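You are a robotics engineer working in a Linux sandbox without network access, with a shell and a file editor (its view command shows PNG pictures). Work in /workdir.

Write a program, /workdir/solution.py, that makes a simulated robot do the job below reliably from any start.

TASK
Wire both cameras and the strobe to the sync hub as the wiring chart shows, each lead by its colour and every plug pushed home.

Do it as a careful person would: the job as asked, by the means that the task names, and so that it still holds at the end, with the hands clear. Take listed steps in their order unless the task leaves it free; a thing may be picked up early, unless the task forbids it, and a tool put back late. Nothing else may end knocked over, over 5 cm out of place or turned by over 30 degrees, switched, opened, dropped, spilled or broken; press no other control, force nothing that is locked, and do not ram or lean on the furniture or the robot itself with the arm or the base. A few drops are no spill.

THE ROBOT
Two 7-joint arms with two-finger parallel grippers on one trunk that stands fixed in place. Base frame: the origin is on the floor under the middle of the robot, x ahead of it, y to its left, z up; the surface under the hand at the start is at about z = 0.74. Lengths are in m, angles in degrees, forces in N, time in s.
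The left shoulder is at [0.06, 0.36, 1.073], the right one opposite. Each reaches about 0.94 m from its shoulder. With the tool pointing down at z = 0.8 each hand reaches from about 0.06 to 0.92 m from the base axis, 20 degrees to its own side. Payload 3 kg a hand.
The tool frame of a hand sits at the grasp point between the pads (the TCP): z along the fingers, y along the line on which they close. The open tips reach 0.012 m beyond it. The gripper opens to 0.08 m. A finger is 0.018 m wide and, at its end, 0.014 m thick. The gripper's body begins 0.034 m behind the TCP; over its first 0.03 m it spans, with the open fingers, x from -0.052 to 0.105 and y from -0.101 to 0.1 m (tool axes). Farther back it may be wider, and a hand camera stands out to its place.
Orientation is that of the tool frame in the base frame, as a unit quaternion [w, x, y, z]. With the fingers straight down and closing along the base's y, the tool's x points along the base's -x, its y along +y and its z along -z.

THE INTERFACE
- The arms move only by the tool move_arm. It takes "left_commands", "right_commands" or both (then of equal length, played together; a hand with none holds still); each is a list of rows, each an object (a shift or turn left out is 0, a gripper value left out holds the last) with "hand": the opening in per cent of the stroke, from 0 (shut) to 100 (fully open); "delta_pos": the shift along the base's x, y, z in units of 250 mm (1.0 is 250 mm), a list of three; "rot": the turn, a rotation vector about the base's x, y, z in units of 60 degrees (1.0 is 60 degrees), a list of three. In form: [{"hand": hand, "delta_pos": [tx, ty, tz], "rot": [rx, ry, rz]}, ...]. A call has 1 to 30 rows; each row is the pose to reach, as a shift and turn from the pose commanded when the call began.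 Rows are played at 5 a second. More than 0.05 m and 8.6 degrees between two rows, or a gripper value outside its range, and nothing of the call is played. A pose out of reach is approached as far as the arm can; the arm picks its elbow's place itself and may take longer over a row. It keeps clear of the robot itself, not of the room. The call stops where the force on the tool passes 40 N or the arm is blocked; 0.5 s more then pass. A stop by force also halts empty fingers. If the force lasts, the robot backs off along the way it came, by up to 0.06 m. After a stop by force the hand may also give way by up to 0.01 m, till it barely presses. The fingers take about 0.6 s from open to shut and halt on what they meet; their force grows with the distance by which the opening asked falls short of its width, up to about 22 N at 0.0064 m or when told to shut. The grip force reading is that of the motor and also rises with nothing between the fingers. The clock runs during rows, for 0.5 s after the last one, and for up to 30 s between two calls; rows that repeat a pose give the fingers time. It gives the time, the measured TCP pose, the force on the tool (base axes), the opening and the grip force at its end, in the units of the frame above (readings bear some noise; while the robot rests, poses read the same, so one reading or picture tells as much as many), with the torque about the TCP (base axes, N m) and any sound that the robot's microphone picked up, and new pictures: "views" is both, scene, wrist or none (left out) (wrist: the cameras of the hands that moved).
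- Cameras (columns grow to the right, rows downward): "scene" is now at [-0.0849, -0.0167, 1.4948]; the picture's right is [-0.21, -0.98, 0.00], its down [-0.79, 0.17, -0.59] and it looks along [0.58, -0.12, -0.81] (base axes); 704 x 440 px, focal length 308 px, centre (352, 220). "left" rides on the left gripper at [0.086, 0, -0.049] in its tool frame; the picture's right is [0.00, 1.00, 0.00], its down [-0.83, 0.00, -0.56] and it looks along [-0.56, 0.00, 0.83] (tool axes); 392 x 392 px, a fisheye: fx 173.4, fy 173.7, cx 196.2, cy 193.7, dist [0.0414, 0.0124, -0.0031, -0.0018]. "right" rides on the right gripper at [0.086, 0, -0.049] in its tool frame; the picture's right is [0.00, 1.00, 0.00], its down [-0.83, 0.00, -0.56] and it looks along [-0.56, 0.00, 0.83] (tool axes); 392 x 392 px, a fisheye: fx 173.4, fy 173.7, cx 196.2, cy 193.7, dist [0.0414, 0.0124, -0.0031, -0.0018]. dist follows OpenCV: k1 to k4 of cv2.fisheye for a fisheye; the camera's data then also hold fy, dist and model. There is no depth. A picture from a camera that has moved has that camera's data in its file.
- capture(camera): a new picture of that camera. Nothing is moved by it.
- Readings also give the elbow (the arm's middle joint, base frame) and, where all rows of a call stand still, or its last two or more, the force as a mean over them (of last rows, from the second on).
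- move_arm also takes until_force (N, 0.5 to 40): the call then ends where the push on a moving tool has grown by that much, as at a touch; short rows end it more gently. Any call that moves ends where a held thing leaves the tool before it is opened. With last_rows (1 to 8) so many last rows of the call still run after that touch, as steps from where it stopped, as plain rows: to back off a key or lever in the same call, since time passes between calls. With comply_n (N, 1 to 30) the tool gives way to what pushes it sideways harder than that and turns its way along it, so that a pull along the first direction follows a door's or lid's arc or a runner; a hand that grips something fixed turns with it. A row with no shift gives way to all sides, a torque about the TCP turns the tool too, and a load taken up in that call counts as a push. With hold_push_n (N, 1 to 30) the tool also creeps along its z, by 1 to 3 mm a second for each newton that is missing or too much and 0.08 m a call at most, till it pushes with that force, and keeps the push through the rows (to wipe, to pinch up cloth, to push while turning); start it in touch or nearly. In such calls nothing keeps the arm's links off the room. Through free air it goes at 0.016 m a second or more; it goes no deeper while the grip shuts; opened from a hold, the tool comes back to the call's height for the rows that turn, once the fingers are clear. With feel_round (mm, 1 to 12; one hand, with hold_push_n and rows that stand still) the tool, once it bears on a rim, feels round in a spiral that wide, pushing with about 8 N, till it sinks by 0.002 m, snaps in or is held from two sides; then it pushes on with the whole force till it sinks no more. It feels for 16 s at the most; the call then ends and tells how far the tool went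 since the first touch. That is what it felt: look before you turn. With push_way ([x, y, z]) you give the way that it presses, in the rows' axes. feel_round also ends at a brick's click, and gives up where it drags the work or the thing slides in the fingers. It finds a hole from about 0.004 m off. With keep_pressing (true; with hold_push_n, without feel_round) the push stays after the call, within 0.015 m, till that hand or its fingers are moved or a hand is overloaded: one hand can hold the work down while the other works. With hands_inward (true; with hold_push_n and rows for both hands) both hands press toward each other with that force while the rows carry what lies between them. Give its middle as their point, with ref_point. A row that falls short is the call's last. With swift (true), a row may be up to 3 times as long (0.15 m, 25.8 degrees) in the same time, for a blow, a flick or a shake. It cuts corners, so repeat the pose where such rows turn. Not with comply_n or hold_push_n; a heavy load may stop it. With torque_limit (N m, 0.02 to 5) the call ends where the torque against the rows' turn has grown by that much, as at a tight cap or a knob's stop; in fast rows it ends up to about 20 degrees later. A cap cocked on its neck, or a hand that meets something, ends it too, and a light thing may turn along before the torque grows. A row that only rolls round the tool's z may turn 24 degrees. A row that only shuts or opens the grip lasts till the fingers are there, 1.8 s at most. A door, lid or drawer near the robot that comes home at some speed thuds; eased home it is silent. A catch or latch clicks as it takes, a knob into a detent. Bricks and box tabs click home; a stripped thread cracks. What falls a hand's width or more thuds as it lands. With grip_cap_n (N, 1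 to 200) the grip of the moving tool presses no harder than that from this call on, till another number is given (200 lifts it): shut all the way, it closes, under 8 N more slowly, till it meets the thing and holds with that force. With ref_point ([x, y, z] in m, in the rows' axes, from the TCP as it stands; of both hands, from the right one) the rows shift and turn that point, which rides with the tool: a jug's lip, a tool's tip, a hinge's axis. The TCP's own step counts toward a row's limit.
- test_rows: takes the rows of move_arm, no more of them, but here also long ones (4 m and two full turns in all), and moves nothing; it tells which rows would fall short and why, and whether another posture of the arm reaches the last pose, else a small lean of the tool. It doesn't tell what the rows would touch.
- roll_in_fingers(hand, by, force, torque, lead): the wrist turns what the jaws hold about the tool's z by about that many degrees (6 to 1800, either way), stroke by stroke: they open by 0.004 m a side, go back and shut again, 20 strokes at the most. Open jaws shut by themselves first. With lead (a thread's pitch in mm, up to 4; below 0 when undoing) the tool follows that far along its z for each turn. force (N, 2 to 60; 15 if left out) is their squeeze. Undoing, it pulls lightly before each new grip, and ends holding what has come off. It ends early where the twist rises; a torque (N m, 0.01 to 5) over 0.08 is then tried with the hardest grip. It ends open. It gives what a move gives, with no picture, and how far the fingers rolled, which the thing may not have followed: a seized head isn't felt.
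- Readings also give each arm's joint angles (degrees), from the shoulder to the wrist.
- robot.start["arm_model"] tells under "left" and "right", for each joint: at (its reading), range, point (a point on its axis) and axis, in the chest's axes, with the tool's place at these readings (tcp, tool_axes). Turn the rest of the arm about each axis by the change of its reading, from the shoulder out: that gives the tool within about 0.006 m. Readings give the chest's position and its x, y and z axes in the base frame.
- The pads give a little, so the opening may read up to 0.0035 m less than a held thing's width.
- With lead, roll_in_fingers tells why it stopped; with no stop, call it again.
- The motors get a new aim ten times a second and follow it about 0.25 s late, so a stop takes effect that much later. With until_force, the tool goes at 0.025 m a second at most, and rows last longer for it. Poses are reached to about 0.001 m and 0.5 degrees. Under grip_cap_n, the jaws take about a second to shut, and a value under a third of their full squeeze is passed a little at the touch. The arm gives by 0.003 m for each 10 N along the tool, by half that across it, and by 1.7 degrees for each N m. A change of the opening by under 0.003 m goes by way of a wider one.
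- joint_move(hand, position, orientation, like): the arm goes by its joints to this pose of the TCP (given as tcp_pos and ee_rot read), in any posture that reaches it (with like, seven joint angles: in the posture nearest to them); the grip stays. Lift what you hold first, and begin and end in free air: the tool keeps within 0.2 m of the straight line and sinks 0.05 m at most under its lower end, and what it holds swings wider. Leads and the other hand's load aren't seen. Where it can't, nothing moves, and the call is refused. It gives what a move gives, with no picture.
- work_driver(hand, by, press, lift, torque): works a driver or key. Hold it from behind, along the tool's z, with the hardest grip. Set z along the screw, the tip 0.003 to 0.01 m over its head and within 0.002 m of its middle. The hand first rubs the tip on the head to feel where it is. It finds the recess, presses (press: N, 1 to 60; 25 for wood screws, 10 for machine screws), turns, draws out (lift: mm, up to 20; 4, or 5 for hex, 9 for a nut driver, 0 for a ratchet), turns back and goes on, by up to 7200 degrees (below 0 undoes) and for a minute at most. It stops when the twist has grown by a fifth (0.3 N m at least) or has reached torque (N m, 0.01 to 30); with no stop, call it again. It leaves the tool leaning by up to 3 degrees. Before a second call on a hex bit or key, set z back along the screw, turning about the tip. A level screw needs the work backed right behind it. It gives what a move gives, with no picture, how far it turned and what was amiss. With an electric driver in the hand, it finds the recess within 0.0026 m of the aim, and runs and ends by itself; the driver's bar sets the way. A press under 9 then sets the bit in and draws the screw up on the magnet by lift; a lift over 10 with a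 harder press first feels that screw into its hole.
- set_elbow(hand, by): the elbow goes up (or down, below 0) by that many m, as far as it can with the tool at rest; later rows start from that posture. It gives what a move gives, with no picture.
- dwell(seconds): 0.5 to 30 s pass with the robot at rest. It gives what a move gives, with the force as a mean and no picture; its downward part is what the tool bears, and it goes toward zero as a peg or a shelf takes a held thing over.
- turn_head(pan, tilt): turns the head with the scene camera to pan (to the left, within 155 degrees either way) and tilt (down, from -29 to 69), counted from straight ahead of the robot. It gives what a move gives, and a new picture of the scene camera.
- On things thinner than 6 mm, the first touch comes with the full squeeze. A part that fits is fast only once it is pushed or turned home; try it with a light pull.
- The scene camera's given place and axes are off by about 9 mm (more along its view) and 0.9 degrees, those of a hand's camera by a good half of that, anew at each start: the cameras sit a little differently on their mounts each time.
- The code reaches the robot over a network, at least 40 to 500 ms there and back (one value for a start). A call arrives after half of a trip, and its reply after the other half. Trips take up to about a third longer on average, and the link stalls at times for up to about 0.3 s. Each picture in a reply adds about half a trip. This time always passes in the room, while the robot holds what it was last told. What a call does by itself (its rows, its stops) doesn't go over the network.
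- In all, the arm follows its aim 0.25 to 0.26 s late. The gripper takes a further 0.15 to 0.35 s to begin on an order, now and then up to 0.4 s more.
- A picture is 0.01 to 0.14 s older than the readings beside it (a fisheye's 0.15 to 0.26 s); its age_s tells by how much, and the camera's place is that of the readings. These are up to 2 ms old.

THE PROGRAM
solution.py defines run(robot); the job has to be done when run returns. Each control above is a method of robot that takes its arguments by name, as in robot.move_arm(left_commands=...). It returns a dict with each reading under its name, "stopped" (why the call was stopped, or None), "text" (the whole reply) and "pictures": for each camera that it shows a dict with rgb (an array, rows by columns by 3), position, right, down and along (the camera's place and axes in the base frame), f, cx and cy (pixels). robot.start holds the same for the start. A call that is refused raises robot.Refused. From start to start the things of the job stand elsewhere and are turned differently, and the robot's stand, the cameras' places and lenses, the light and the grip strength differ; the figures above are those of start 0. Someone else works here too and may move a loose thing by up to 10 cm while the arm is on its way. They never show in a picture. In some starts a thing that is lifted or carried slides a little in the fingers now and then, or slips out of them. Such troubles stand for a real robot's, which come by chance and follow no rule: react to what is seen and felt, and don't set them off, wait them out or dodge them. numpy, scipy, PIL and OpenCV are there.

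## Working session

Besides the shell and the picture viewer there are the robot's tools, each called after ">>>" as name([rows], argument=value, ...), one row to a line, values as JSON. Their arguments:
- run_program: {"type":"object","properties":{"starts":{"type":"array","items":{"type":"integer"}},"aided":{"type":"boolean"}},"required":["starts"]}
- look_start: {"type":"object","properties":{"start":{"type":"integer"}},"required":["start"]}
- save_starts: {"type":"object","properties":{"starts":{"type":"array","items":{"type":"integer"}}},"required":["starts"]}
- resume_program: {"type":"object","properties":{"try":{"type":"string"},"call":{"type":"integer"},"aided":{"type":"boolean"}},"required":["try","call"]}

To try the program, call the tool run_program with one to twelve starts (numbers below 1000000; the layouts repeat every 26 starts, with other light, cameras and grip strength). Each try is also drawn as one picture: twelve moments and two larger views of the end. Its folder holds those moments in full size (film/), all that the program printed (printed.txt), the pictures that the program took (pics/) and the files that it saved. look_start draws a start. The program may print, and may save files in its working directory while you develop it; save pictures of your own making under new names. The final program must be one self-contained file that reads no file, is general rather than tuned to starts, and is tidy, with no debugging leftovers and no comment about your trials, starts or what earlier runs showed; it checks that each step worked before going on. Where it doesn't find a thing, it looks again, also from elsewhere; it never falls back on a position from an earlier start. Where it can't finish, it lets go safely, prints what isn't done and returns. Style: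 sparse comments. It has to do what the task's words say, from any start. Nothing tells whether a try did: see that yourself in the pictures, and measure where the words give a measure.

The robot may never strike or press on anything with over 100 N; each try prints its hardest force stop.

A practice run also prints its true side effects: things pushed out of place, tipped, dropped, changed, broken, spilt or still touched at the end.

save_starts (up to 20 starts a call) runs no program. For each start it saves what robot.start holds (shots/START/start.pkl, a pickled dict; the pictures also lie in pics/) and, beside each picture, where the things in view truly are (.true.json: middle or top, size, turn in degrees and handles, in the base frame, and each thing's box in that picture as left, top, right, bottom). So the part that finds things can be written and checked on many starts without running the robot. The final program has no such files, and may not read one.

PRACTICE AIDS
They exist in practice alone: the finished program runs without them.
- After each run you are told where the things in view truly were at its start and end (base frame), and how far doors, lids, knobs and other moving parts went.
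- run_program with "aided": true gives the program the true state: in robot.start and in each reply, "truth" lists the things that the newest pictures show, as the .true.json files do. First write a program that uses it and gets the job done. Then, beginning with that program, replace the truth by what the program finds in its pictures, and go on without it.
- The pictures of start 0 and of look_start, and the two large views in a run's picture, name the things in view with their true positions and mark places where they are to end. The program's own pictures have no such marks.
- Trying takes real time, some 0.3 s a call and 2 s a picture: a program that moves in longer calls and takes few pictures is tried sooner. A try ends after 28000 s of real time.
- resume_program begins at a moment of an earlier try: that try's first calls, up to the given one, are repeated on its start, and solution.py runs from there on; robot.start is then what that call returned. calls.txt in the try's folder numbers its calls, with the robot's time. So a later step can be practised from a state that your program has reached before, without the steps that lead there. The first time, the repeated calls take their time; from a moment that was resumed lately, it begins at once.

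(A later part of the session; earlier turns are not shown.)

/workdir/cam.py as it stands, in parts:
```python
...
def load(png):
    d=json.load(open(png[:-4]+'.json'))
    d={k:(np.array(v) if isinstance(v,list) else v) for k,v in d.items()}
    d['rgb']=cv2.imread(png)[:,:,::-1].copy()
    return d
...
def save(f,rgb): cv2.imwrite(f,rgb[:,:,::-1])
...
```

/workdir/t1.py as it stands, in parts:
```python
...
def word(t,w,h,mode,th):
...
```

```bash
cd /workdir; cat > t2.py <<'E'
import numpy as np,cv2
from scipy.optimize import minimize
G=np.load('cal0.npz')['G'].astype(np.float32)
W=[("CAMERA",-221.6,36,60.4,10),("DATA",-237,20,27.8,8),("SYNC",-193,20,28.8,8),("SYNC",-18,36,36,10),("HUB",21,36,30,10),("DATA",-95,20,25,7.2),("SYNC",-50,20,25,7),("LAMP",0,20,30,8),("DATA",40,20,25,7.2),("SYNC",85,20,25,7),("STROBE",195,36,48.8,9),("POWER",195,20,34.8,7.2),("CAMERA",308.6,36,60,10),("DATA",293,20,27.8,8),("SYNC",337,20,28.8,8)]
def crop(t,th=14):
    c=np.zeros((160,900),np.uint8);cv2.putText(c,t,(30,120),0,4,255,th,cv2.LINE_AA);x,y,w,h=cv2.boundingRect(c);return cv2.GaussianBlur(np.pad(c[y:y+h,x:x+w],40).astype('f'),(0,0),7),w,h
for t,*b in W:
    ink,w,h=crop(t)
    J,I=np.meshgrid(np.arange(-b[2]/2-1,b[2]/2+1,.3),np.arange(-b[3]/2-2.5,b[3]/2+2.5,.3))
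    def f(p):
        from scipy.ndimage import map_coordinates as mc
        a=mc(G,[(45.13-p[1]+I)/.4,(p[0]+292.22+J)/.4],order=1)
        c=mc(ink,[39.5+h/2+I/p[3]*h,39.5+w/2+J/p[2]*w],order=1)
        return -np.corrcoef(a.ravel(),c.ravel())[0,1]
    r=minimize(f,b,method='Powell');print(t,r.x.round(2),round(-r.fun,3))
E
python3 t2.py
```

```text
CAMERA [-221.25   35.84   60.39   10.04] 0.931
DATA [-236.71   19.92   27.73    7.88] 0.956
SYNC [-192.88   20.24   28.66    7.92] 0.948
SYNC [-17.3   35.99  37.96  10.17] 0.933
HUB [21.11 35.98 28.53 10.01] 0.978
DATA [-94.32  20.26  25.48   7.26] 0.944
SYNC [-49.58  20.32  25.48   7.1 ] 0.933
LAMP [ 0.58 20.33 30.07  7.96] 0.926
DATA [40.47 20.27 25.21  7.15] 0.95
SYNC [85.27 20.33 25.24  6.85] 0.926
STROBE [195.1   36.23  48.76   8.3 ] 0.963
POWER [194.92  20.39  34.69   6.84] 0.905
CAMERA [308.32  36.03  59.5   10.11] 0.931
DATA [293.07  20.2   27.66   7.98] 0.954
SYNC [336.76  20.25  28.52   7.94] 0.946
```

```bash
mkdir -p /workdir/src; cd /workdir; cat > src/a_base.py <<'E'
"""Wire two cameras and a strobe to the sync hub.

All planning is done in the rig frame: origin on the bench below the hub's LAMP socket,
x into the devices' common face, y to the left, z up. A plug's heading is the direction
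of its tip about z, so 0 degrees points into a socket.
"""
from collections import namedtuple

import cv2
import numpy as np
from scipy import ndimage
from scipy.optimize import least_squares
from scipy.spatial.transform import Rotation

SIDES = {"left": 1, "right": -1}
X, Y, Z = np.eye(3)

BENCH_HEIGHT = 0.74
SOCKET_HEIGHT = 0.04
DEVICE_HEIGHT = 0.085
DEVICE_DEPTH = 0.062
DEVICES = [(0.172, 0.258), (-0.116, 0.116), (-0.224, -0.166), (-0.358, -0.272)]

# Lettering on the faces: word, y, z, width, height (mm).
WORDS = [
    ("CAMERA", 221.4, 75.9, 60.2, 10.0), ("DATA", 236.8, 60.1, 27.7, 7.9), ("SYNC", 193.0, 60.2, 28.6, 7.9),
    ("SYNC", 17.3, 76.0, 38.0, 10.1), ("HUB", -21.1, 76.0, 28.5, 10.0), ("DATA", 94.4, 60.3, 25.3, 7.2),
    ("SYNC", 49.6, 60.3, 25.4, 7.0), ("LAMP", -0.6, 60.3, 30.1, 8.0), ("DATA", -40.5, 60.3, 25.3, 7.2),
    ("SYNC", -85.3, 60.3, 25.4, 7.0), ("STROBE", -195.1, 76.2, 48.8, 8.3), ("POWER", -194.9, 60.3, 34.7, 6.9),
    ("CAMERA", -308.4, 75.9, 60.0, 10.0), ("DATA", -293.1, 60.1, 27.7, 7.9), ("SYNC", -336.9, 60.2, 28.6, 7.9),
]


class Trouble(Exception):
    """A step did not work out."""


def turn(axis, degrees):
    return Rotation.from_rotvec(np.radians(degrees) * np.asarray(axis, float)).as_matrix()


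def wrap(degrees):
    return (degrees + 180) % 360 - 180


def bearing(vector):
    return np.degrees(np.arctan2(vector[1], vector[0]))


def direction(heading):
    return np.array([np.cos(np.radians(heading)), np.sin(np.radians(heading)), 0.0])


def blur(image, sigma):
    return cv2.GaussianBlur(image.astype(np.float32), (0, 0), sigma)


class Frame:
    """The rig's place in the robot's base frame."""

    def __init__(self, x=0.0, y=0.0, z=0.0, yaw=0.0):
        self.values = np.array([x, y, z, yaw])
        self.origin = self.values[:3]
        self.axes = turn(Z, yaw)

    def point(self, base_point):
        return (np.asarray(base_point) - self.origin) @ self.axes


class View:
    """A picture with its camera in a given frame; mount is the camera's shift (m) and turn (degrees)."""

    def __init__(self, picture, frame, mount=np.zeros(6)):
        self.picture = picture
        axes = np.column_stack([picture["right"], picture["down"], picture["along"]])
        axes = frame.axes.T @ Rotation.from_matrix(axes).as_matrix()
        self.position = frame.point(picture["position"]) + axes @ mount[:3]
        self.axes = axes @ Rotation.from_rotvec(np.radians(mount[3:])).as_matrix()

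    def project(self, points):
        p = self.picture
        local = (np.asarray(points) - self.position) @ self.axes
        if "dist" in p:
            radius = np.hypot(local[..., 0], local[..., 1]) + 1e-12
            angle = np.arctan2(radius, local[..., 2])
            bent = np.minimum(angle, 1.3) ** 2
            scale = angle * np.polyval([*p["dist"][::-1], 1], bent) / radius
        else:
            scale = 1 / np.maximum(local[..., 2], 1e-6)
        return local[..., :2] * scale[..., None] * [p["f"], p.get("fy", p["f"])] + [p["cx"], p["cy"]]

    def sample(self, points, image=None):
        """The picture, or an image of its size, at a grid of points."""
        image = self.picture["rgb"] if image is None else image
        pixels = self.project(points).astype(np.float32)
        return cv2.remap(image.astype(np.float32), pixels[..., 0], pixels[..., 1], cv2.INTER_LINEAR)


E
cat > src/b_rig.py <<'E'
# Finding the rig

def face_grid(y, z, half_width, half_height, step):
    """Points on the devices' face, as the robot sees them, centred on (y, z)."""
    columns, rows = round(half_width / step), round(half_height / step)
    across, down = np.meshgrid(np.arange(-columns, columns + 1), np.arange(-rows, rows + 1))
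    return np.dstack([0 * across, y - across * step, z - down * step])


def draw_word(word, grid):
    text, y, z, width, height = word
    canvas = np.zeros((200, 800), np.uint8)
    cv2.putText(canvas, text, (50, 140), cv2.FONT_HERSHEY_SIMPLEX, 4, 255, 14, cv2.LINE_AA)
    left, top, w, h = cv2.boundingRect(canvas)
    columns = left + (w - 1) / 2 + (y - 1000 * grid[..., 1]) / width * w
    rows = top + (h - 1) / 2 + (z - 1000 * grid[..., 2]) / height * h
    return cv2.remap(blur(canvas, 7), columns.astype(np.float32), rows.astype(np.float32), cv2.INTER_LINEAR)


def locate_rig(picture):
    """Search a wide view for the row of dark, lettered boxes. Gives the best frame and its match."""
    step = 0.003
    grid = face_grid(-0.05, 0.045, 0.33, 0.039, step)
    fine = face_grid(-0.05, 0.045, 0.33, 0.039, step / 3)
    pattern = blur(sum(draw_word(word, fine) for word in WORDS) / 255, 3)[::3, ::3]
    in_box = np.any([(grid[..., 1] > low) & (grid[..., 1] < high) for low, high in DEVICES], axis=0)
    pattern = (pattern + 0.25 * ~in_box).astype(np.float32)
    grey = np.log(picture["rgb"].mean(axis=2) + 20)
    strip = face_grid(-0.05, 0.045, 0.75, 0.039, step)
    best = (-1, None)
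    for yaw in np.arange(-12, 12.1, 1.0):
        for x in np.arange(0.40, 0.85, 0.005):
            frame = Frame(x, 0, BENCH_HEIGHT, yaw)
            match = cv2.matchTemplate(View(picture, frame).sample(strip, grey), pattern, cv2.TM_CCOEFF_NORMED)[0]
            if match.max() > best[0]:
                shift = (len(match) // 2 - match.argmax()) * step
                best = (match.max(), Frame(*(frame.origin + frame.axes @ Y * shift), yaw))
    return best[1], best[0]


def find_word(view, word, margin):
    """The pixel at which a word's middle shows, or None."""
    _, y, z, width, height = word
    middle = np.array([0, y, z]) / 1000
    sight = middle - view.position
    if sight[0] <= 0 or sight @ sight / sight[0] > 0.36:
        return None
    step, half_width, half_height = 0.0005, width / 2000 + 0.001, height / 2000 + 0.0025
    pattern = draw_word(word, face_grid(*middle[1:], half_width, half_height, step))
    seen = view.sample(face_grid(*middle[1:], half_width + margin, half_height + margin, step)).mean(axis=2)
    match = cv2.matchTemplate(seen, pattern, cv2.TM_CCOEFF_NORMED)
    row, column = np.unravel_index(match.argmax(), match.shape)
    if match.max() < 0.7 or row in (0, match.shape[0] - 1) or column in (0, match.shape[1] - 1):
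        return None

    def peak(line, at):
        a, b, c = line[at - 1:at + 2]
        return (at - (len(line) - 1) / 2 + (a - c) / (2 * (a + c - 2 * b) - 1e-9)) * step

    return view.project(middle - [0, peak(match[row], column), peak(match[:, column], row)])


def calibrate(pictures, frame):
    """Fit the rig's frame and both hand cameras' mounts to the lettering in (side, picture) pairs."""
    def unpack(values):
        return Frame(*values[:4]), {"left": values[4:10], "right": values[10:]}

    def misses(values):
        frame, mounts = unpack(values)
        pixels = [(View(picture, frame, mounts[side]).project(places) - seen).ravel()
                  for side, picture, places, seen in found]
        return np.concatenate([*pixels, (values - start) / spread * 0.2])

    start = values = np.concatenate([frame.values, np.zeros(12)])
    spread = np.array([0.05, 0.05, 0.001, 5] + 2 * [0.005, 0.005, 0.005, 0.6, 0.6, 0.6])
    for margin, slack in ((0.022, 1.5), (0.008, 0.5), (0.002, 0.25)):
        frame, mounts = unpack(values)
        found = []
        for side, picture in pictures:
            view = View(picture, frame, mounts[side])
            hits = [(word, find_word(view, word, margin)) for word in WORDS]
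            hits = [([0, word[1] / 1000, word[2] / 1000], pixel) for word, pixel in hits if pixel is not None]
            if hits:
                found.append((side, picture, *map(np.array, zip(*hits))))
        if any(sum(len(entry[2]) for entry in found if entry[0] == side) < 10 for side in SIDES):
            raise Trouble("too little of the devices' lettering is seen")
        fit = least_squares(misses, values, x_scale=spread, loss="cauchy", f_scale=slack)
        values = fit.x
    if np.median(np.abs(fit.fun)) > 0.5:
        raise Trouble("the views of the devices disagree")
    return unpack(values)


E
cat src/a_base.py src/b_rig.py > core.py; cat > t3.py <<'E'
from core import *
import pickle,time,glob
import cam
for i in list(range(28))+[31]:
    st=pickle.load(open(f'shots/{i}/start.pkl','rb'));t=time.time()
    f,m=locate_rig(st['pictures']['scene']);print(i,f.values.round(3),round(float(m),2),round(time.time()-t,1))
    if i==0: f0=f
ps=[(f.split('_')[-1][:-4],cam.load(f)) for f in sorted(glob.glob('runs/005_start0/pics/*.png')) if 'scene' not in f and '/000' not in f]
t=time.time();f,m=calibrate(ps,f0);print(f.values.round(4),{k:v.round(4) for k,v in m.items()},time.time()-t)
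E
python3 t3.py
```

```text
0 [  0.586  -0.33    0.74  -11.   ] 0.43 12.5
1 [ 0.785 -0.294  0.74   3.   ] 0.42 12.2
2 [ 0.69  -0.236  0.74   6.   ] 0.46 12.5
3 [  0.586  -0.158   0.74  -12.   ] 0.39 12.4
4 [ 0.806 -0.296  0.74   4.   ] 0.44 11.9
5 [  0.714  -0.285   0.74  -12.   ] 0.42 12.6
6 [ 0.555 -0.252  0.74   0.   ] 0.39 12.2
7 [ 0.656 -0.2    0.74   6.   ] 0.4 12.6
8 [ 0.699 -0.161  0.74   5.   ] 0.44 12.4
9 [ 0.714 -0.206  0.74   4.   ] 0.41 12.0
10 [ 0.722 -0.191  0.74   5.   ] 0.43 12.3
11 [ 0.76  -0.287  0.74   4.   ] 0.45 12.1
12 [  0.58   -0.308   0.74  -12.   ] 0.4 12.3
13 [  0.744  -0.285   0.74  -12.   ] 0.43 12.2
14 [ 0.717 -0.368  0.74   5.   ] 0.4 12.4
15 [0.685 0.105 0.74  0.   ] 0.44 12.6
16 [  0.655  -0.258   0.74  -12.   ] 0.42 12.6
17 [ 0.602 -0.195  0.74  -1.   ] 0.4 12.5
18 [0.672 0.122 0.74  6.   ] 0.44 12.9
19 [ 0.747 -0.165  0.74   4.   ] 0.44 12.0
20 [ 0.698 -0.198  0.74  -2.   ] 0.39 12.3
21 [ 0.741 -0.126  0.74   5.   ] 0.41 12.3
22 [0.6   0.108 0.74  0.   ] 0.4 12.3
23 [ 0.768 -0.255  0.74   3.   ] 0.42 12.4
24 [ 0.626 -0.279  0.74  -9.   ] 0.39 12.1
25 [ 0.678 -0.263  0.74   6.   ] 0.41 12.0
26 [  0.594  -0.315   0.74  -11.   ] 0.4 12.3
27 [ 0.805 -0.291  0.74   3.   ] 0.44 13.0
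31 [ 0.789 -0.275  0.74   4.   ] 0.41 12.7Traceback (most recent call last):
  File "/workdir/t3.py", line 9, in <module>
    t=time.time();f,m=calibrate(ps,f0);print(f.values.round(4),{k:v.round(4) for k,v in m.items()},time.time()-t)
                      ~~~~~~~~~^^^^^^^
  File "/workdir/core.py", line 184, in calibrate
    raise Trouble("too little of the devices' lettering is seen")
core.Trouble: too little of the devices' lettering is seen
```

```bash
cd /workdir; python3 - <<'E'
s=open('src/b_rig.py').read()
a=s.index('def locate_rig');b=s.index('def find_word')
s=s[:a]+'''def locate_rig(picture):
    """Search a wide view for the two teal cameras and the dark strobe. Gives the best frame and its match."""
    rgb = picture["rgb"].astype(np.float32) + 12
    level = np.log(rgb)
    view = View(picture, Frame(z=BENCH_HEIGHT))
    bench = np.dstack([*np.meshgrid(np.linspace(0.4, 0.65, 30), np.linspace(-0.3, 0.3, 60)), np.zeros((60, 30))])
    level -= np.median(view.sample(bench, level), axis=(0, 1))
    red, green, blue = level.transpose(2, 0, 1)
    teal = np.clip((np.minimum(green, blue) - red - 0.5 * np.abs(green - blue)) / 0.2, 0, 1)
    dark = np.clip(-level.mean(axis=2) / 0.7, 0, 1)
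    maps = blur(np.dstack([teal, dark]), 1)

    def outline(low, high, out):
        """Points just inside (out < 0) or outside a box's outline as seen from the front and above."""
        ys = np.linspace(low + 0.012, high - 0.012, 5)
        ends = [[0, y, z] for y in (low - out, high + out) for z in (0.012, 0.03)] if out < 0 else []
        ends += [[0, y, 0.004] for y in (low - out, high + out)] if out > 0 else []
        return ends + [[0, y, -out] for y in ys] + [[DEVICE_DEPTH + out, y, DEVICE_HEIGHT] for y in ys[[0, -1]]]

    parts = [(DEVICES[0], 0, 1), (DEVICES[3], 0, 1), (DEVICES[2], 1, 0.5)]
    probes = [(np.array(outline(*box, out)), channel, weight * -np.sign(out))
              for box, channel, weight in parts for out in (-0.008, 0.01)]

    def search(xs, ys, yaws):
        origins = np.stack([*np.meshgrid(xs, ys), np.zeros((len(ys), len(xs)))], -1).reshape(-1, 1, 3)
        scores = np.array([sum(weight * view.sample(origins + points @ turn(Z, yaw).T, maps)[..., channel].mean(axis=1)
                               for points, channel, weight in probes) for yaw in yaws])
        best_yaw, best_origin = np.unravel_index(scores.argmax(), scores.shape)
        return *origins[best_origin, 0, :2], yaws[best_yaw], scores.max() / 2.5

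    x, y, yaw, _ = search(np.arange(0.38, 0.88, 0.008), np.arange(-0.4, 0.45, 0.008), np.arange(-15, 16, 2.5))
    near = np.linspace(-1, 1, 13)
    x, y, yaw, match = search(x + 0.012 * near, y + 0.012 * near, yaw + 3 * near)
    return Frame(x, y, BENCH_HEIGHT, yaw), match


'''+s[b:]
open('src/b_rig.py','w').write(s)
E
cat src/a_base.py src/b_rig.py > core.py; cat >> t3.py <<'E'
ims=[]
for i in list(range(26))+[26,31]:
    st=pickle.load(open(f'shots/{i}/start.pkl','rb'));p=st['pictures']['scene']
    f,m=locate_rig(p);im=View(p,f).sample(face_grid(-.05,.045,.36,.05,.001)).astype(np.uint8)
    for u in(-237,-193,-90,-45,0,45,90,195,293,337): cv2.circle(im,(310+u,55),2,(255,0,255),-1)
    ims.append(im)
cam.save('v/a.png',np.vstack([np.hstack(ims[i:i+2]) for i in range(0,28,2)]))
E
python3 t3.py
```

```text
0 [ 0.546 -0.07   0.74   0.   ] 0.65 0.9
1 [ 0.682 -0.018  0.74  -0.5  ] 0.59 0.9
2 [0.592 0.05  0.74  0.5  ] 0.49 0.9
3 [0.544 0.112 0.74  1.5  ] 0.7 0.9
4 [0.69  0.004 0.74  0.   ] 0.67 0.9
5 [ 0.69  -0.004  0.74  -0.5  ] 0.61 0.9
6 [ 0.542  0.006  0.74  -0.5  ] 0.71 0.9
7 [ 0.556  0.084  0.74  -0.5  ] 0.74 0.9
8 [0.594 0.104 0.74  0.5  ] 0.67 0.9
9 [ 0.616  0.082  0.74  -1.   ] 0.71 0.9
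10 [0.616 0.102 0.74  0.   ] 0.66 1.6
11 [ 0.658  0.002  0.74  -0.5  ] 0.58 1.1
12 [ 0.54  -0.048  0.74   0.   ] 0.68 0.9
13 [ 0.72   0.002  0.74  -2.   ] 0.58 1.0
14 [0.596 0.036 0.74  0.5  ] 0.69 1.0
15 [0.688 0.108 0.74  0.   ] 0.62 1.0
16 [0.616 0.    0.74  0.5  ] 0.65 1.0
17 [ 0.608  0.054  0.74  -1.   ] 0.76 1.4
18 [0.596 0.126 0.74  1.   ] 0.68 1.1
19 [ 0.644  0.102  0.74  -0.5  ] 0.66 1.2
20 [ 0.706  0.058  0.74  -1.5  ] 0.67 1.3
21 [0.632 0.158 0.74  0.5  ] 0.65 1.2
22 [0.604 0.112 0.74  0.   ] 0.64 1.2
23 [ 0.666  0.04   0.74  -1.   ] 0.64 1.6
24 [0.556 0.008 0.74  0.5  ] 0.66 1.2
25 [0.582 0.024 0.74  0.5  ] 0.6 1.3
26 [ 0.552 -0.048  0.74   0.5  ] 0.68 1.3
27 [ 0.7    0.002  0.74  -0.5  ] 0.64 1.2
31 [0.684 0.01  0.74  0.5  ] 0.67 0.9
[ 0.5446 -0.0521  0.7401 -0.0097] {'left': array([ 0.0011,  0.0014, -0.0063, -0.3513,  0.4463, -0.0091]), 'right': array([-5.000e-04, -2.100e-03, -3.100e-03, -7.009e-01, -3.730e-02,
       -1.747e-01])} 6.239810228347778
```

View /workdir/v/a.png

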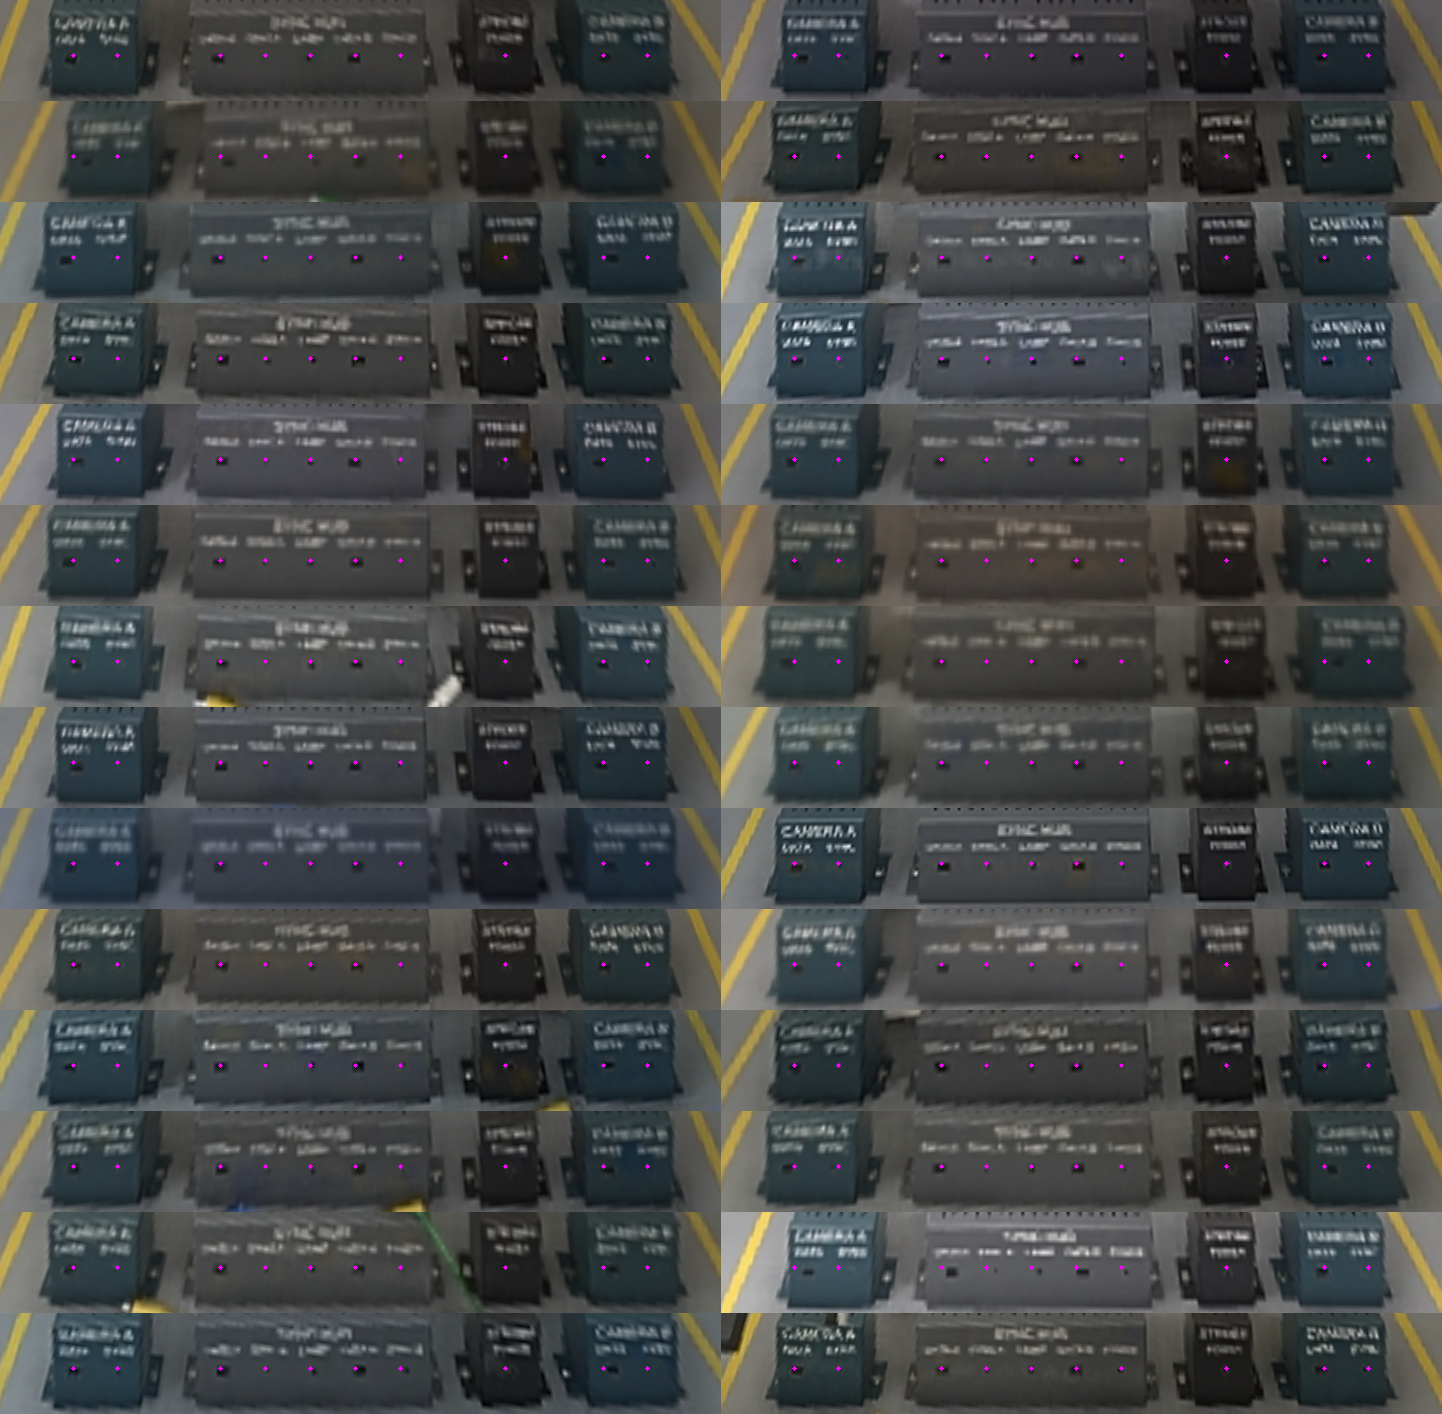

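```bash
cd /workdir && ls -la && ls src shots runs v && cat src/a_base.py && cat src/b_rig.py
```

```text
total 3584
drwxr-xr-x  8 agent agent    4096 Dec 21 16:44 .
drwxr-xr-x 22 root  root     4096 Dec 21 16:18 ..
-rw-r--r--  1 agent agent 3570844 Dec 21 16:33 cal0.npz
-rw-r--r--  1 agent agent    3295 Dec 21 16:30 cal0.py
-rw-r--r--  1 agent agent    1923 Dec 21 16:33 cam.py
-rw-r--r--  1 agent agent    9314 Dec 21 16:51 core.py
-rw-r--r--  1 agent agent     258 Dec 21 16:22 crop.py
-rw-r--r--  1 agent agent    3008 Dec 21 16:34 exp2.py
-rw-r--r--  1 agent agent    1410 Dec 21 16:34 explib.py
-rw-r--r--  1 agent agent    1744 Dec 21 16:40 ikid.py
-rw-r--r--  1 agent agent    1319 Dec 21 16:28 kin.py
-rw-r--r--  1 agent agent     700 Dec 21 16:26 mont.py
drwxr-xr-x  2 agent agent    4096 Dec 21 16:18 pics
drwxr-xr-x  6 agent agent    4096 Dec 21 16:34 runs
drwxr-xr-x 31 agent agent    4096 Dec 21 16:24 shots
-rw-r--r--  1 agent agent    4418 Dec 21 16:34 solution.py
drwxr-xr-x  2 agent agent    4096 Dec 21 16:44 src
drwxr-xr-x  3 agent agent    4096 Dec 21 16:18 start0
-rw-r--r--  1 agent agent    2702 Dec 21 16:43 t1.py
-rw-r--r--  1 agent agent    1113 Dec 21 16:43 t2.py
-rw-r--r--  1 agent agent     939 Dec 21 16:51 t3.py
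drwxr-xr-x  2 agent agent    4096 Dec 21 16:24 v
runs:
002_start1
004_start0
005_start0
006_start0

shots:
0
1
10
11
12
13
14
15
16
17
18
19
2
20
21
22
23
24
25
26
27
3
31
4
5
6
7
8
9

src:
a_base.py
b_rig.py

v:
a.png
b.png
c.png
top0.png
top1.png
top2.png
"""Wire two cameras and a strobe to the sync hub.

All planning is done in the rig frame: origin on the bench below the hub's LAMP socket,
x into the devices' common face, y to the left, z up. A plug's heading is the direction
of its tip about z, so 0 degrees points into a socket.
"""
from collections import namedtuple

import cv2
import numpy as np
from scipy import ndimage
from scipy.optimize import least_squares
from scipy.spatial.transform import Rotation

SIDES = {"left": 1, "right": -1}
X, Y, Z = np.eye(3)

BENCH_HEIGHT = 0.74
SOCKET_HEIGHT = 0.04
DEVICE_HEIGHT = 0.085
DEVICE_DEPTH = 0.062
DEVICES = [(0.172, 0.258), (-0.116, 0.116), (-0.224, -0.166), (-0.358, -0.272)]

# Lettering on the faces: word, y, z, width, height (mm).
WORDS = [
    ("CAMERA", 221.4, 75.9, 60.2, 10.0), ("DATA", 236.8, 60.1, 27.7, 7.9), ("SYNC", 193.0, 60.2, 28.6, 7.9),
    ("SYNC", 17.3, 76.0, 38.0, 10.1), ("HUB", -21.1, 76.0, 28.5, 10.0), ("DATA", 94.4, 60.3, 25.3, 7.2),
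    ("SYNC", 49.6, 60.3, 25.4, 7.0), ("LAMP", -0.6, 60.3, 30.1, 8.0), ("DATA", -40.5, 60.3, 25.3, 7.2),
    ("SYNC", -85.3, 60.3, 25.4, 7.0), ("STROBE", -195.1, 76.2, 48.8, 8.3), ("POWER", -194.9, 60.3, 34.7, 6.9),
    ("CAMERA", -308.4, 75.9, 60.0, 10.0), ("DATA", -293.1, 60.1, 27.7, 7.9), ("SYNC", -336.9, 60.2, 28.6, 7.9),
]


class Trouble(Exception):
    """A step did not work out."""


def turn(axis, degrees):
    return Rotation.from_rotvec(np.radians(degrees) * np.asarray(axis, float)).as_matrix()


def wrap(degrees):
    return (degrees + 180) % 360 - 180


def bearing(vector):
    return np.degrees(np.arctan2(vector[1], vector[0]))


def direction(heading):
    return np.array([np.cos(np.radians(heading)), np.sin(np.radians(heading)), 0.0])


def blur(image, sigma):
    return cv2.GaussianBlur(image.astype(np.float32), (0, 0), sigma)


class Frame:
    """The rig's place in the robot's base frame."""

    def __init__(self, x=0.0, y=0.0, z=0.0, yaw=0.0):
        self.values = np.array([x, y, z, yaw])
        self.origin = self.values[:3]
        self.axes = turn(Z, yaw)

    def point(self, base_point):
        return (np.asarray(base_point) - self.origin) @ self.axes


class View:
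    """A picture with its camera in a given frame; mount is the camera's shift (m) and turn (degrees)."""

    def __init__(self, picture, frame, mount=np.zeros(6)):
        self.picture = picture
        axes = np.column_stack([picture["right"], picture["down"], picture["along"]])
        axes = frame.axes.T @ Rotation.from_matrix(axes).as_matrix()
        self.position = frame.point(picture["position"]) + axes @ mount[:3]
        self.axes = axes @ Rotation.from_rotvec(np.radians(mount[3:])).as_matrix()

    def project(self, points):
        p = self.picture
        local = (np.asarray(points) - self.position) @ self.axes
        if "dist" in p:
            radius = np.hypot(local[..., 0], local[..., 1]) + 1e-12
            angle = np.arctan2(radius, local[..., 2])
            bent = np.minimum(angle, 1.3) ** 2
            scale = angle * np.polyval([*p["dist"][::-1], 1], bent) / radius
        else:
            scale = 1 / np.maximum(local[..., 2], 1e-6)
        return local[..., :2] * scale[..., None] * [p["f"], p.get("fy", p["f"])] + [p["cx"], p["cy"]]

    def sample(self, points, image=None):
        """The picture, or an image of its size, at a grid of points."""
        image = self.picture["rgb"] if image is None else image
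        pixels = self.project(points).astype(np.float32)
        return cv2.remap(image.astype(np.float32), pixels[..., 0], pixels[..., 1], cv2.INTER_LINEAR)


# Finding the rig

def face_grid(y, z, half_width, half_height, step):
    """Points on the devices' face, as the robot sees them, centred on (y, z)."""
    columns, rows = round(half_width / step), round(half_height / step)
    across, down = np.meshgrid(np.arange(-columns, columns + 1), np.arange(-rows, rows + 1))
    return np.dstack([0 * across, y - across * step, z - down * step])


def draw_word(word, grid):
    text, y, z, width, height = word
    canvas = np.zeros((200, 800), np.uint8)
    cv2.putText(canvas, text, (50, 140), cv2.FONT_HERSHEY_SIMPLEX, 4, 255, 14, cv2.LINE_AA)
    left, top, w, h = cv2.boundingRect(canvas)
    columns = left + (w - 1) / 2 + (y - 1000 * grid[..., 1]) / width * w
    rows = top + (h - 1) / 2 + (z - 1000 * grid[..., 2]) / height * h
    return cv2.remap(blur(canvas, 7), columns.astype(np.float32), rows.astype(np.float32), cv2.INTER_LINEAR)


def locate_rig(picture):
    """Search a wide view for the two teal cameras and the dark strobe. Gives the best frame and its match."""
    rgb = picture["rgb"].astype(np.float32) + 12
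    level = np.log(rgb)
    view = View(picture, Frame(z=BENCH_HEIGHT))
    bench = np.dstack([*np.meshgrid(np.linspace(0.4, 0.65, 30), np.linspace(-0.3, 0.3, 60)), np.zeros((60, 30))])
    level -= np.median(view.sample(bench, level), axis=(0, 1))
    red, green, blue = level.transpose(2, 0, 1)
    teal = np.clip((np.minimum(green, blue) - red - 0.5 * np.abs(green - blue)) / 0.2, 0, 1)
    dark = np.clip(-level.mean(axis=2) / 0.7, 0, 1)
    maps = blur(np.dstack([teal, dark]), 1)

    def outline(low, high, out):
        """Points just inside (out < 0) or outside a box's outline as seen from the front and above."""
        ys = np.linspace(low + 0.012, high - 0.012, 5)
        ends = [[0, y, z] for y in (low - out, high + out) for z in (0.012, 0.03)] if out < 0 else []
        ends += [[0, y, 0.004] for y in (low - out, high + out)] if out > 0 else []
        return ends + [[0, y, -out] for y in ys] + [[DEVICE_DEPTH + out, y, DEVICE_HEIGHT] for y in ys[[0, -1]]]

    parts = [(DEVICES[0], 0, 1), (DEVICES[3], 0, 1), (DEVICES[2], 1, 0.5)]
    probes = [(np.array(outline(*box, out)), channel, weight * -np.sign(out))
              for box, channel, weight in parts for out in (-0.008, 0.01)]

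    def search(xs, ys, yaws):
        origins = np.stack([*np.meshgrid(xs, ys), np.zeros((len(ys), len(xs)))], -1).reshape(-1, 1, 3)
        scores = np.array([sum(weight * view.sample(origins + points @ turn(Z, yaw).T, maps)[..., channel].mean(axis=1)
                               for points, channel, weight in probes) for yaw in yaws])
        best_yaw, best_origin = np.unravel_index(scores.argmax(), scores.shape)
        return *origins[best_origin, 0, :2], yaws[best_yaw], scores.max() / 2.5

    x, y, yaw, _ = search(np.arange(0.38, 0.88, 0.008), np.arange(-0.4, 0.45, 0.008), np.arange(-15, 16, 2.5))
    near = np.linspace(-1, 1, 13)
    x, y, yaw, match = search(x + 0.012 * near, y + 0.012 * near, yaw + 3 * near)
    return Frame(x, y, BENCH_HEIGHT, yaw), match


def find_word(view, word, margin):
    """The pixel at which a word's middle shows, or None."""
    _, y, z, width, height = word
    middle = np.array([0, y, z]) / 1000
    sight = middle - view.position
    if sight[0] <= 0 or sight @ sight / sight[0] > 0.36:
        return None
    step, half_width, half_height = 0.0005, width / 2000 + 0.001, height / 2000 + 0.0025
    pattern = draw_word(word, face_grid(*middle[1:], half_width, half_height, step))
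    seen = view.sample(face_grid(*middle[1:], half_width + margin, half_height + margin, step)).mean(axis=2)
    match = cv2.matchTemplate(seen, pattern, cv2.TM_CCOEFF_NORMED)
    row, column = np.unravel_index(match.argmax(), match.shape)
    if match.max() < 0.7 or row in (0, match.shape[0] - 1) or column in (0, match.shape[1] - 1):
        return None

    def peak(line, at):
        a, b, c = line[at - 1:at + 2]
        return (at - (len(line) - 1) / 2 + (a - c) / (2 * (a + c - 2 * b) - 1e-9)) * step

    return view.project(middle - [0, peak(match[row], column), peak(match[:, column], row)])


def calibrate(pictures, frame):
    """Fit the rig's frame and both hand cameras' mounts to the lettering in (side, picture) pairs."""
    def unpack(values):
        return Frame(*values[:4]), {"left": values[4:10], "right": values[10:]}

    def misses(values):
        frame, mounts = unpack(values)
        pixels = [(View(picture, frame, mounts[side]).project(places) - seen).ravel()
                  for side, picture, places, seen in found]
        return np.concatenate([*pixels, (values - start) / spread * 0.2])

    start = values = np.concatenate([frame.values, np.zeros(12)])
    spread = np.array([0.05, 0.05, 0.001, 5] + 2 * [0.005, 0.005, 0.005, 0.6, 0.6, 0.6])
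    for margin, slack in ((0.022, 1.5), (0.008, 0.5), (0.002, 0.25)):
        frame, mounts = unpack(values)
        found = []
        for side, picture in pictures:
            view = View(picture, frame, mounts[side])
            hits = [(word, find_word(view, word, margin)) for word in WORDS]
            hits = [([0, word[1] / 1000, word[2] / 1000], pixel) for word, pixel in hits if pixel is not None]
            if hits:
                found.append((side, picture, *map(np.array, zip(*hits))))
        if any(sum(len(entry[2]) for entry in found if entry[0] == side) < 10 for side in SIDES):
            raise Trouble("too little of the devices' lettering is seen")
        fit = least_squares(misses, values, x_scale=spread, loss="cauchy", f_scale=slack)
        values = fit.x
    if np.median(np.abs(fit.fun)) > 0.5:
        raise Trouble("the views of the devices disagree")
    return unpack(values)
```

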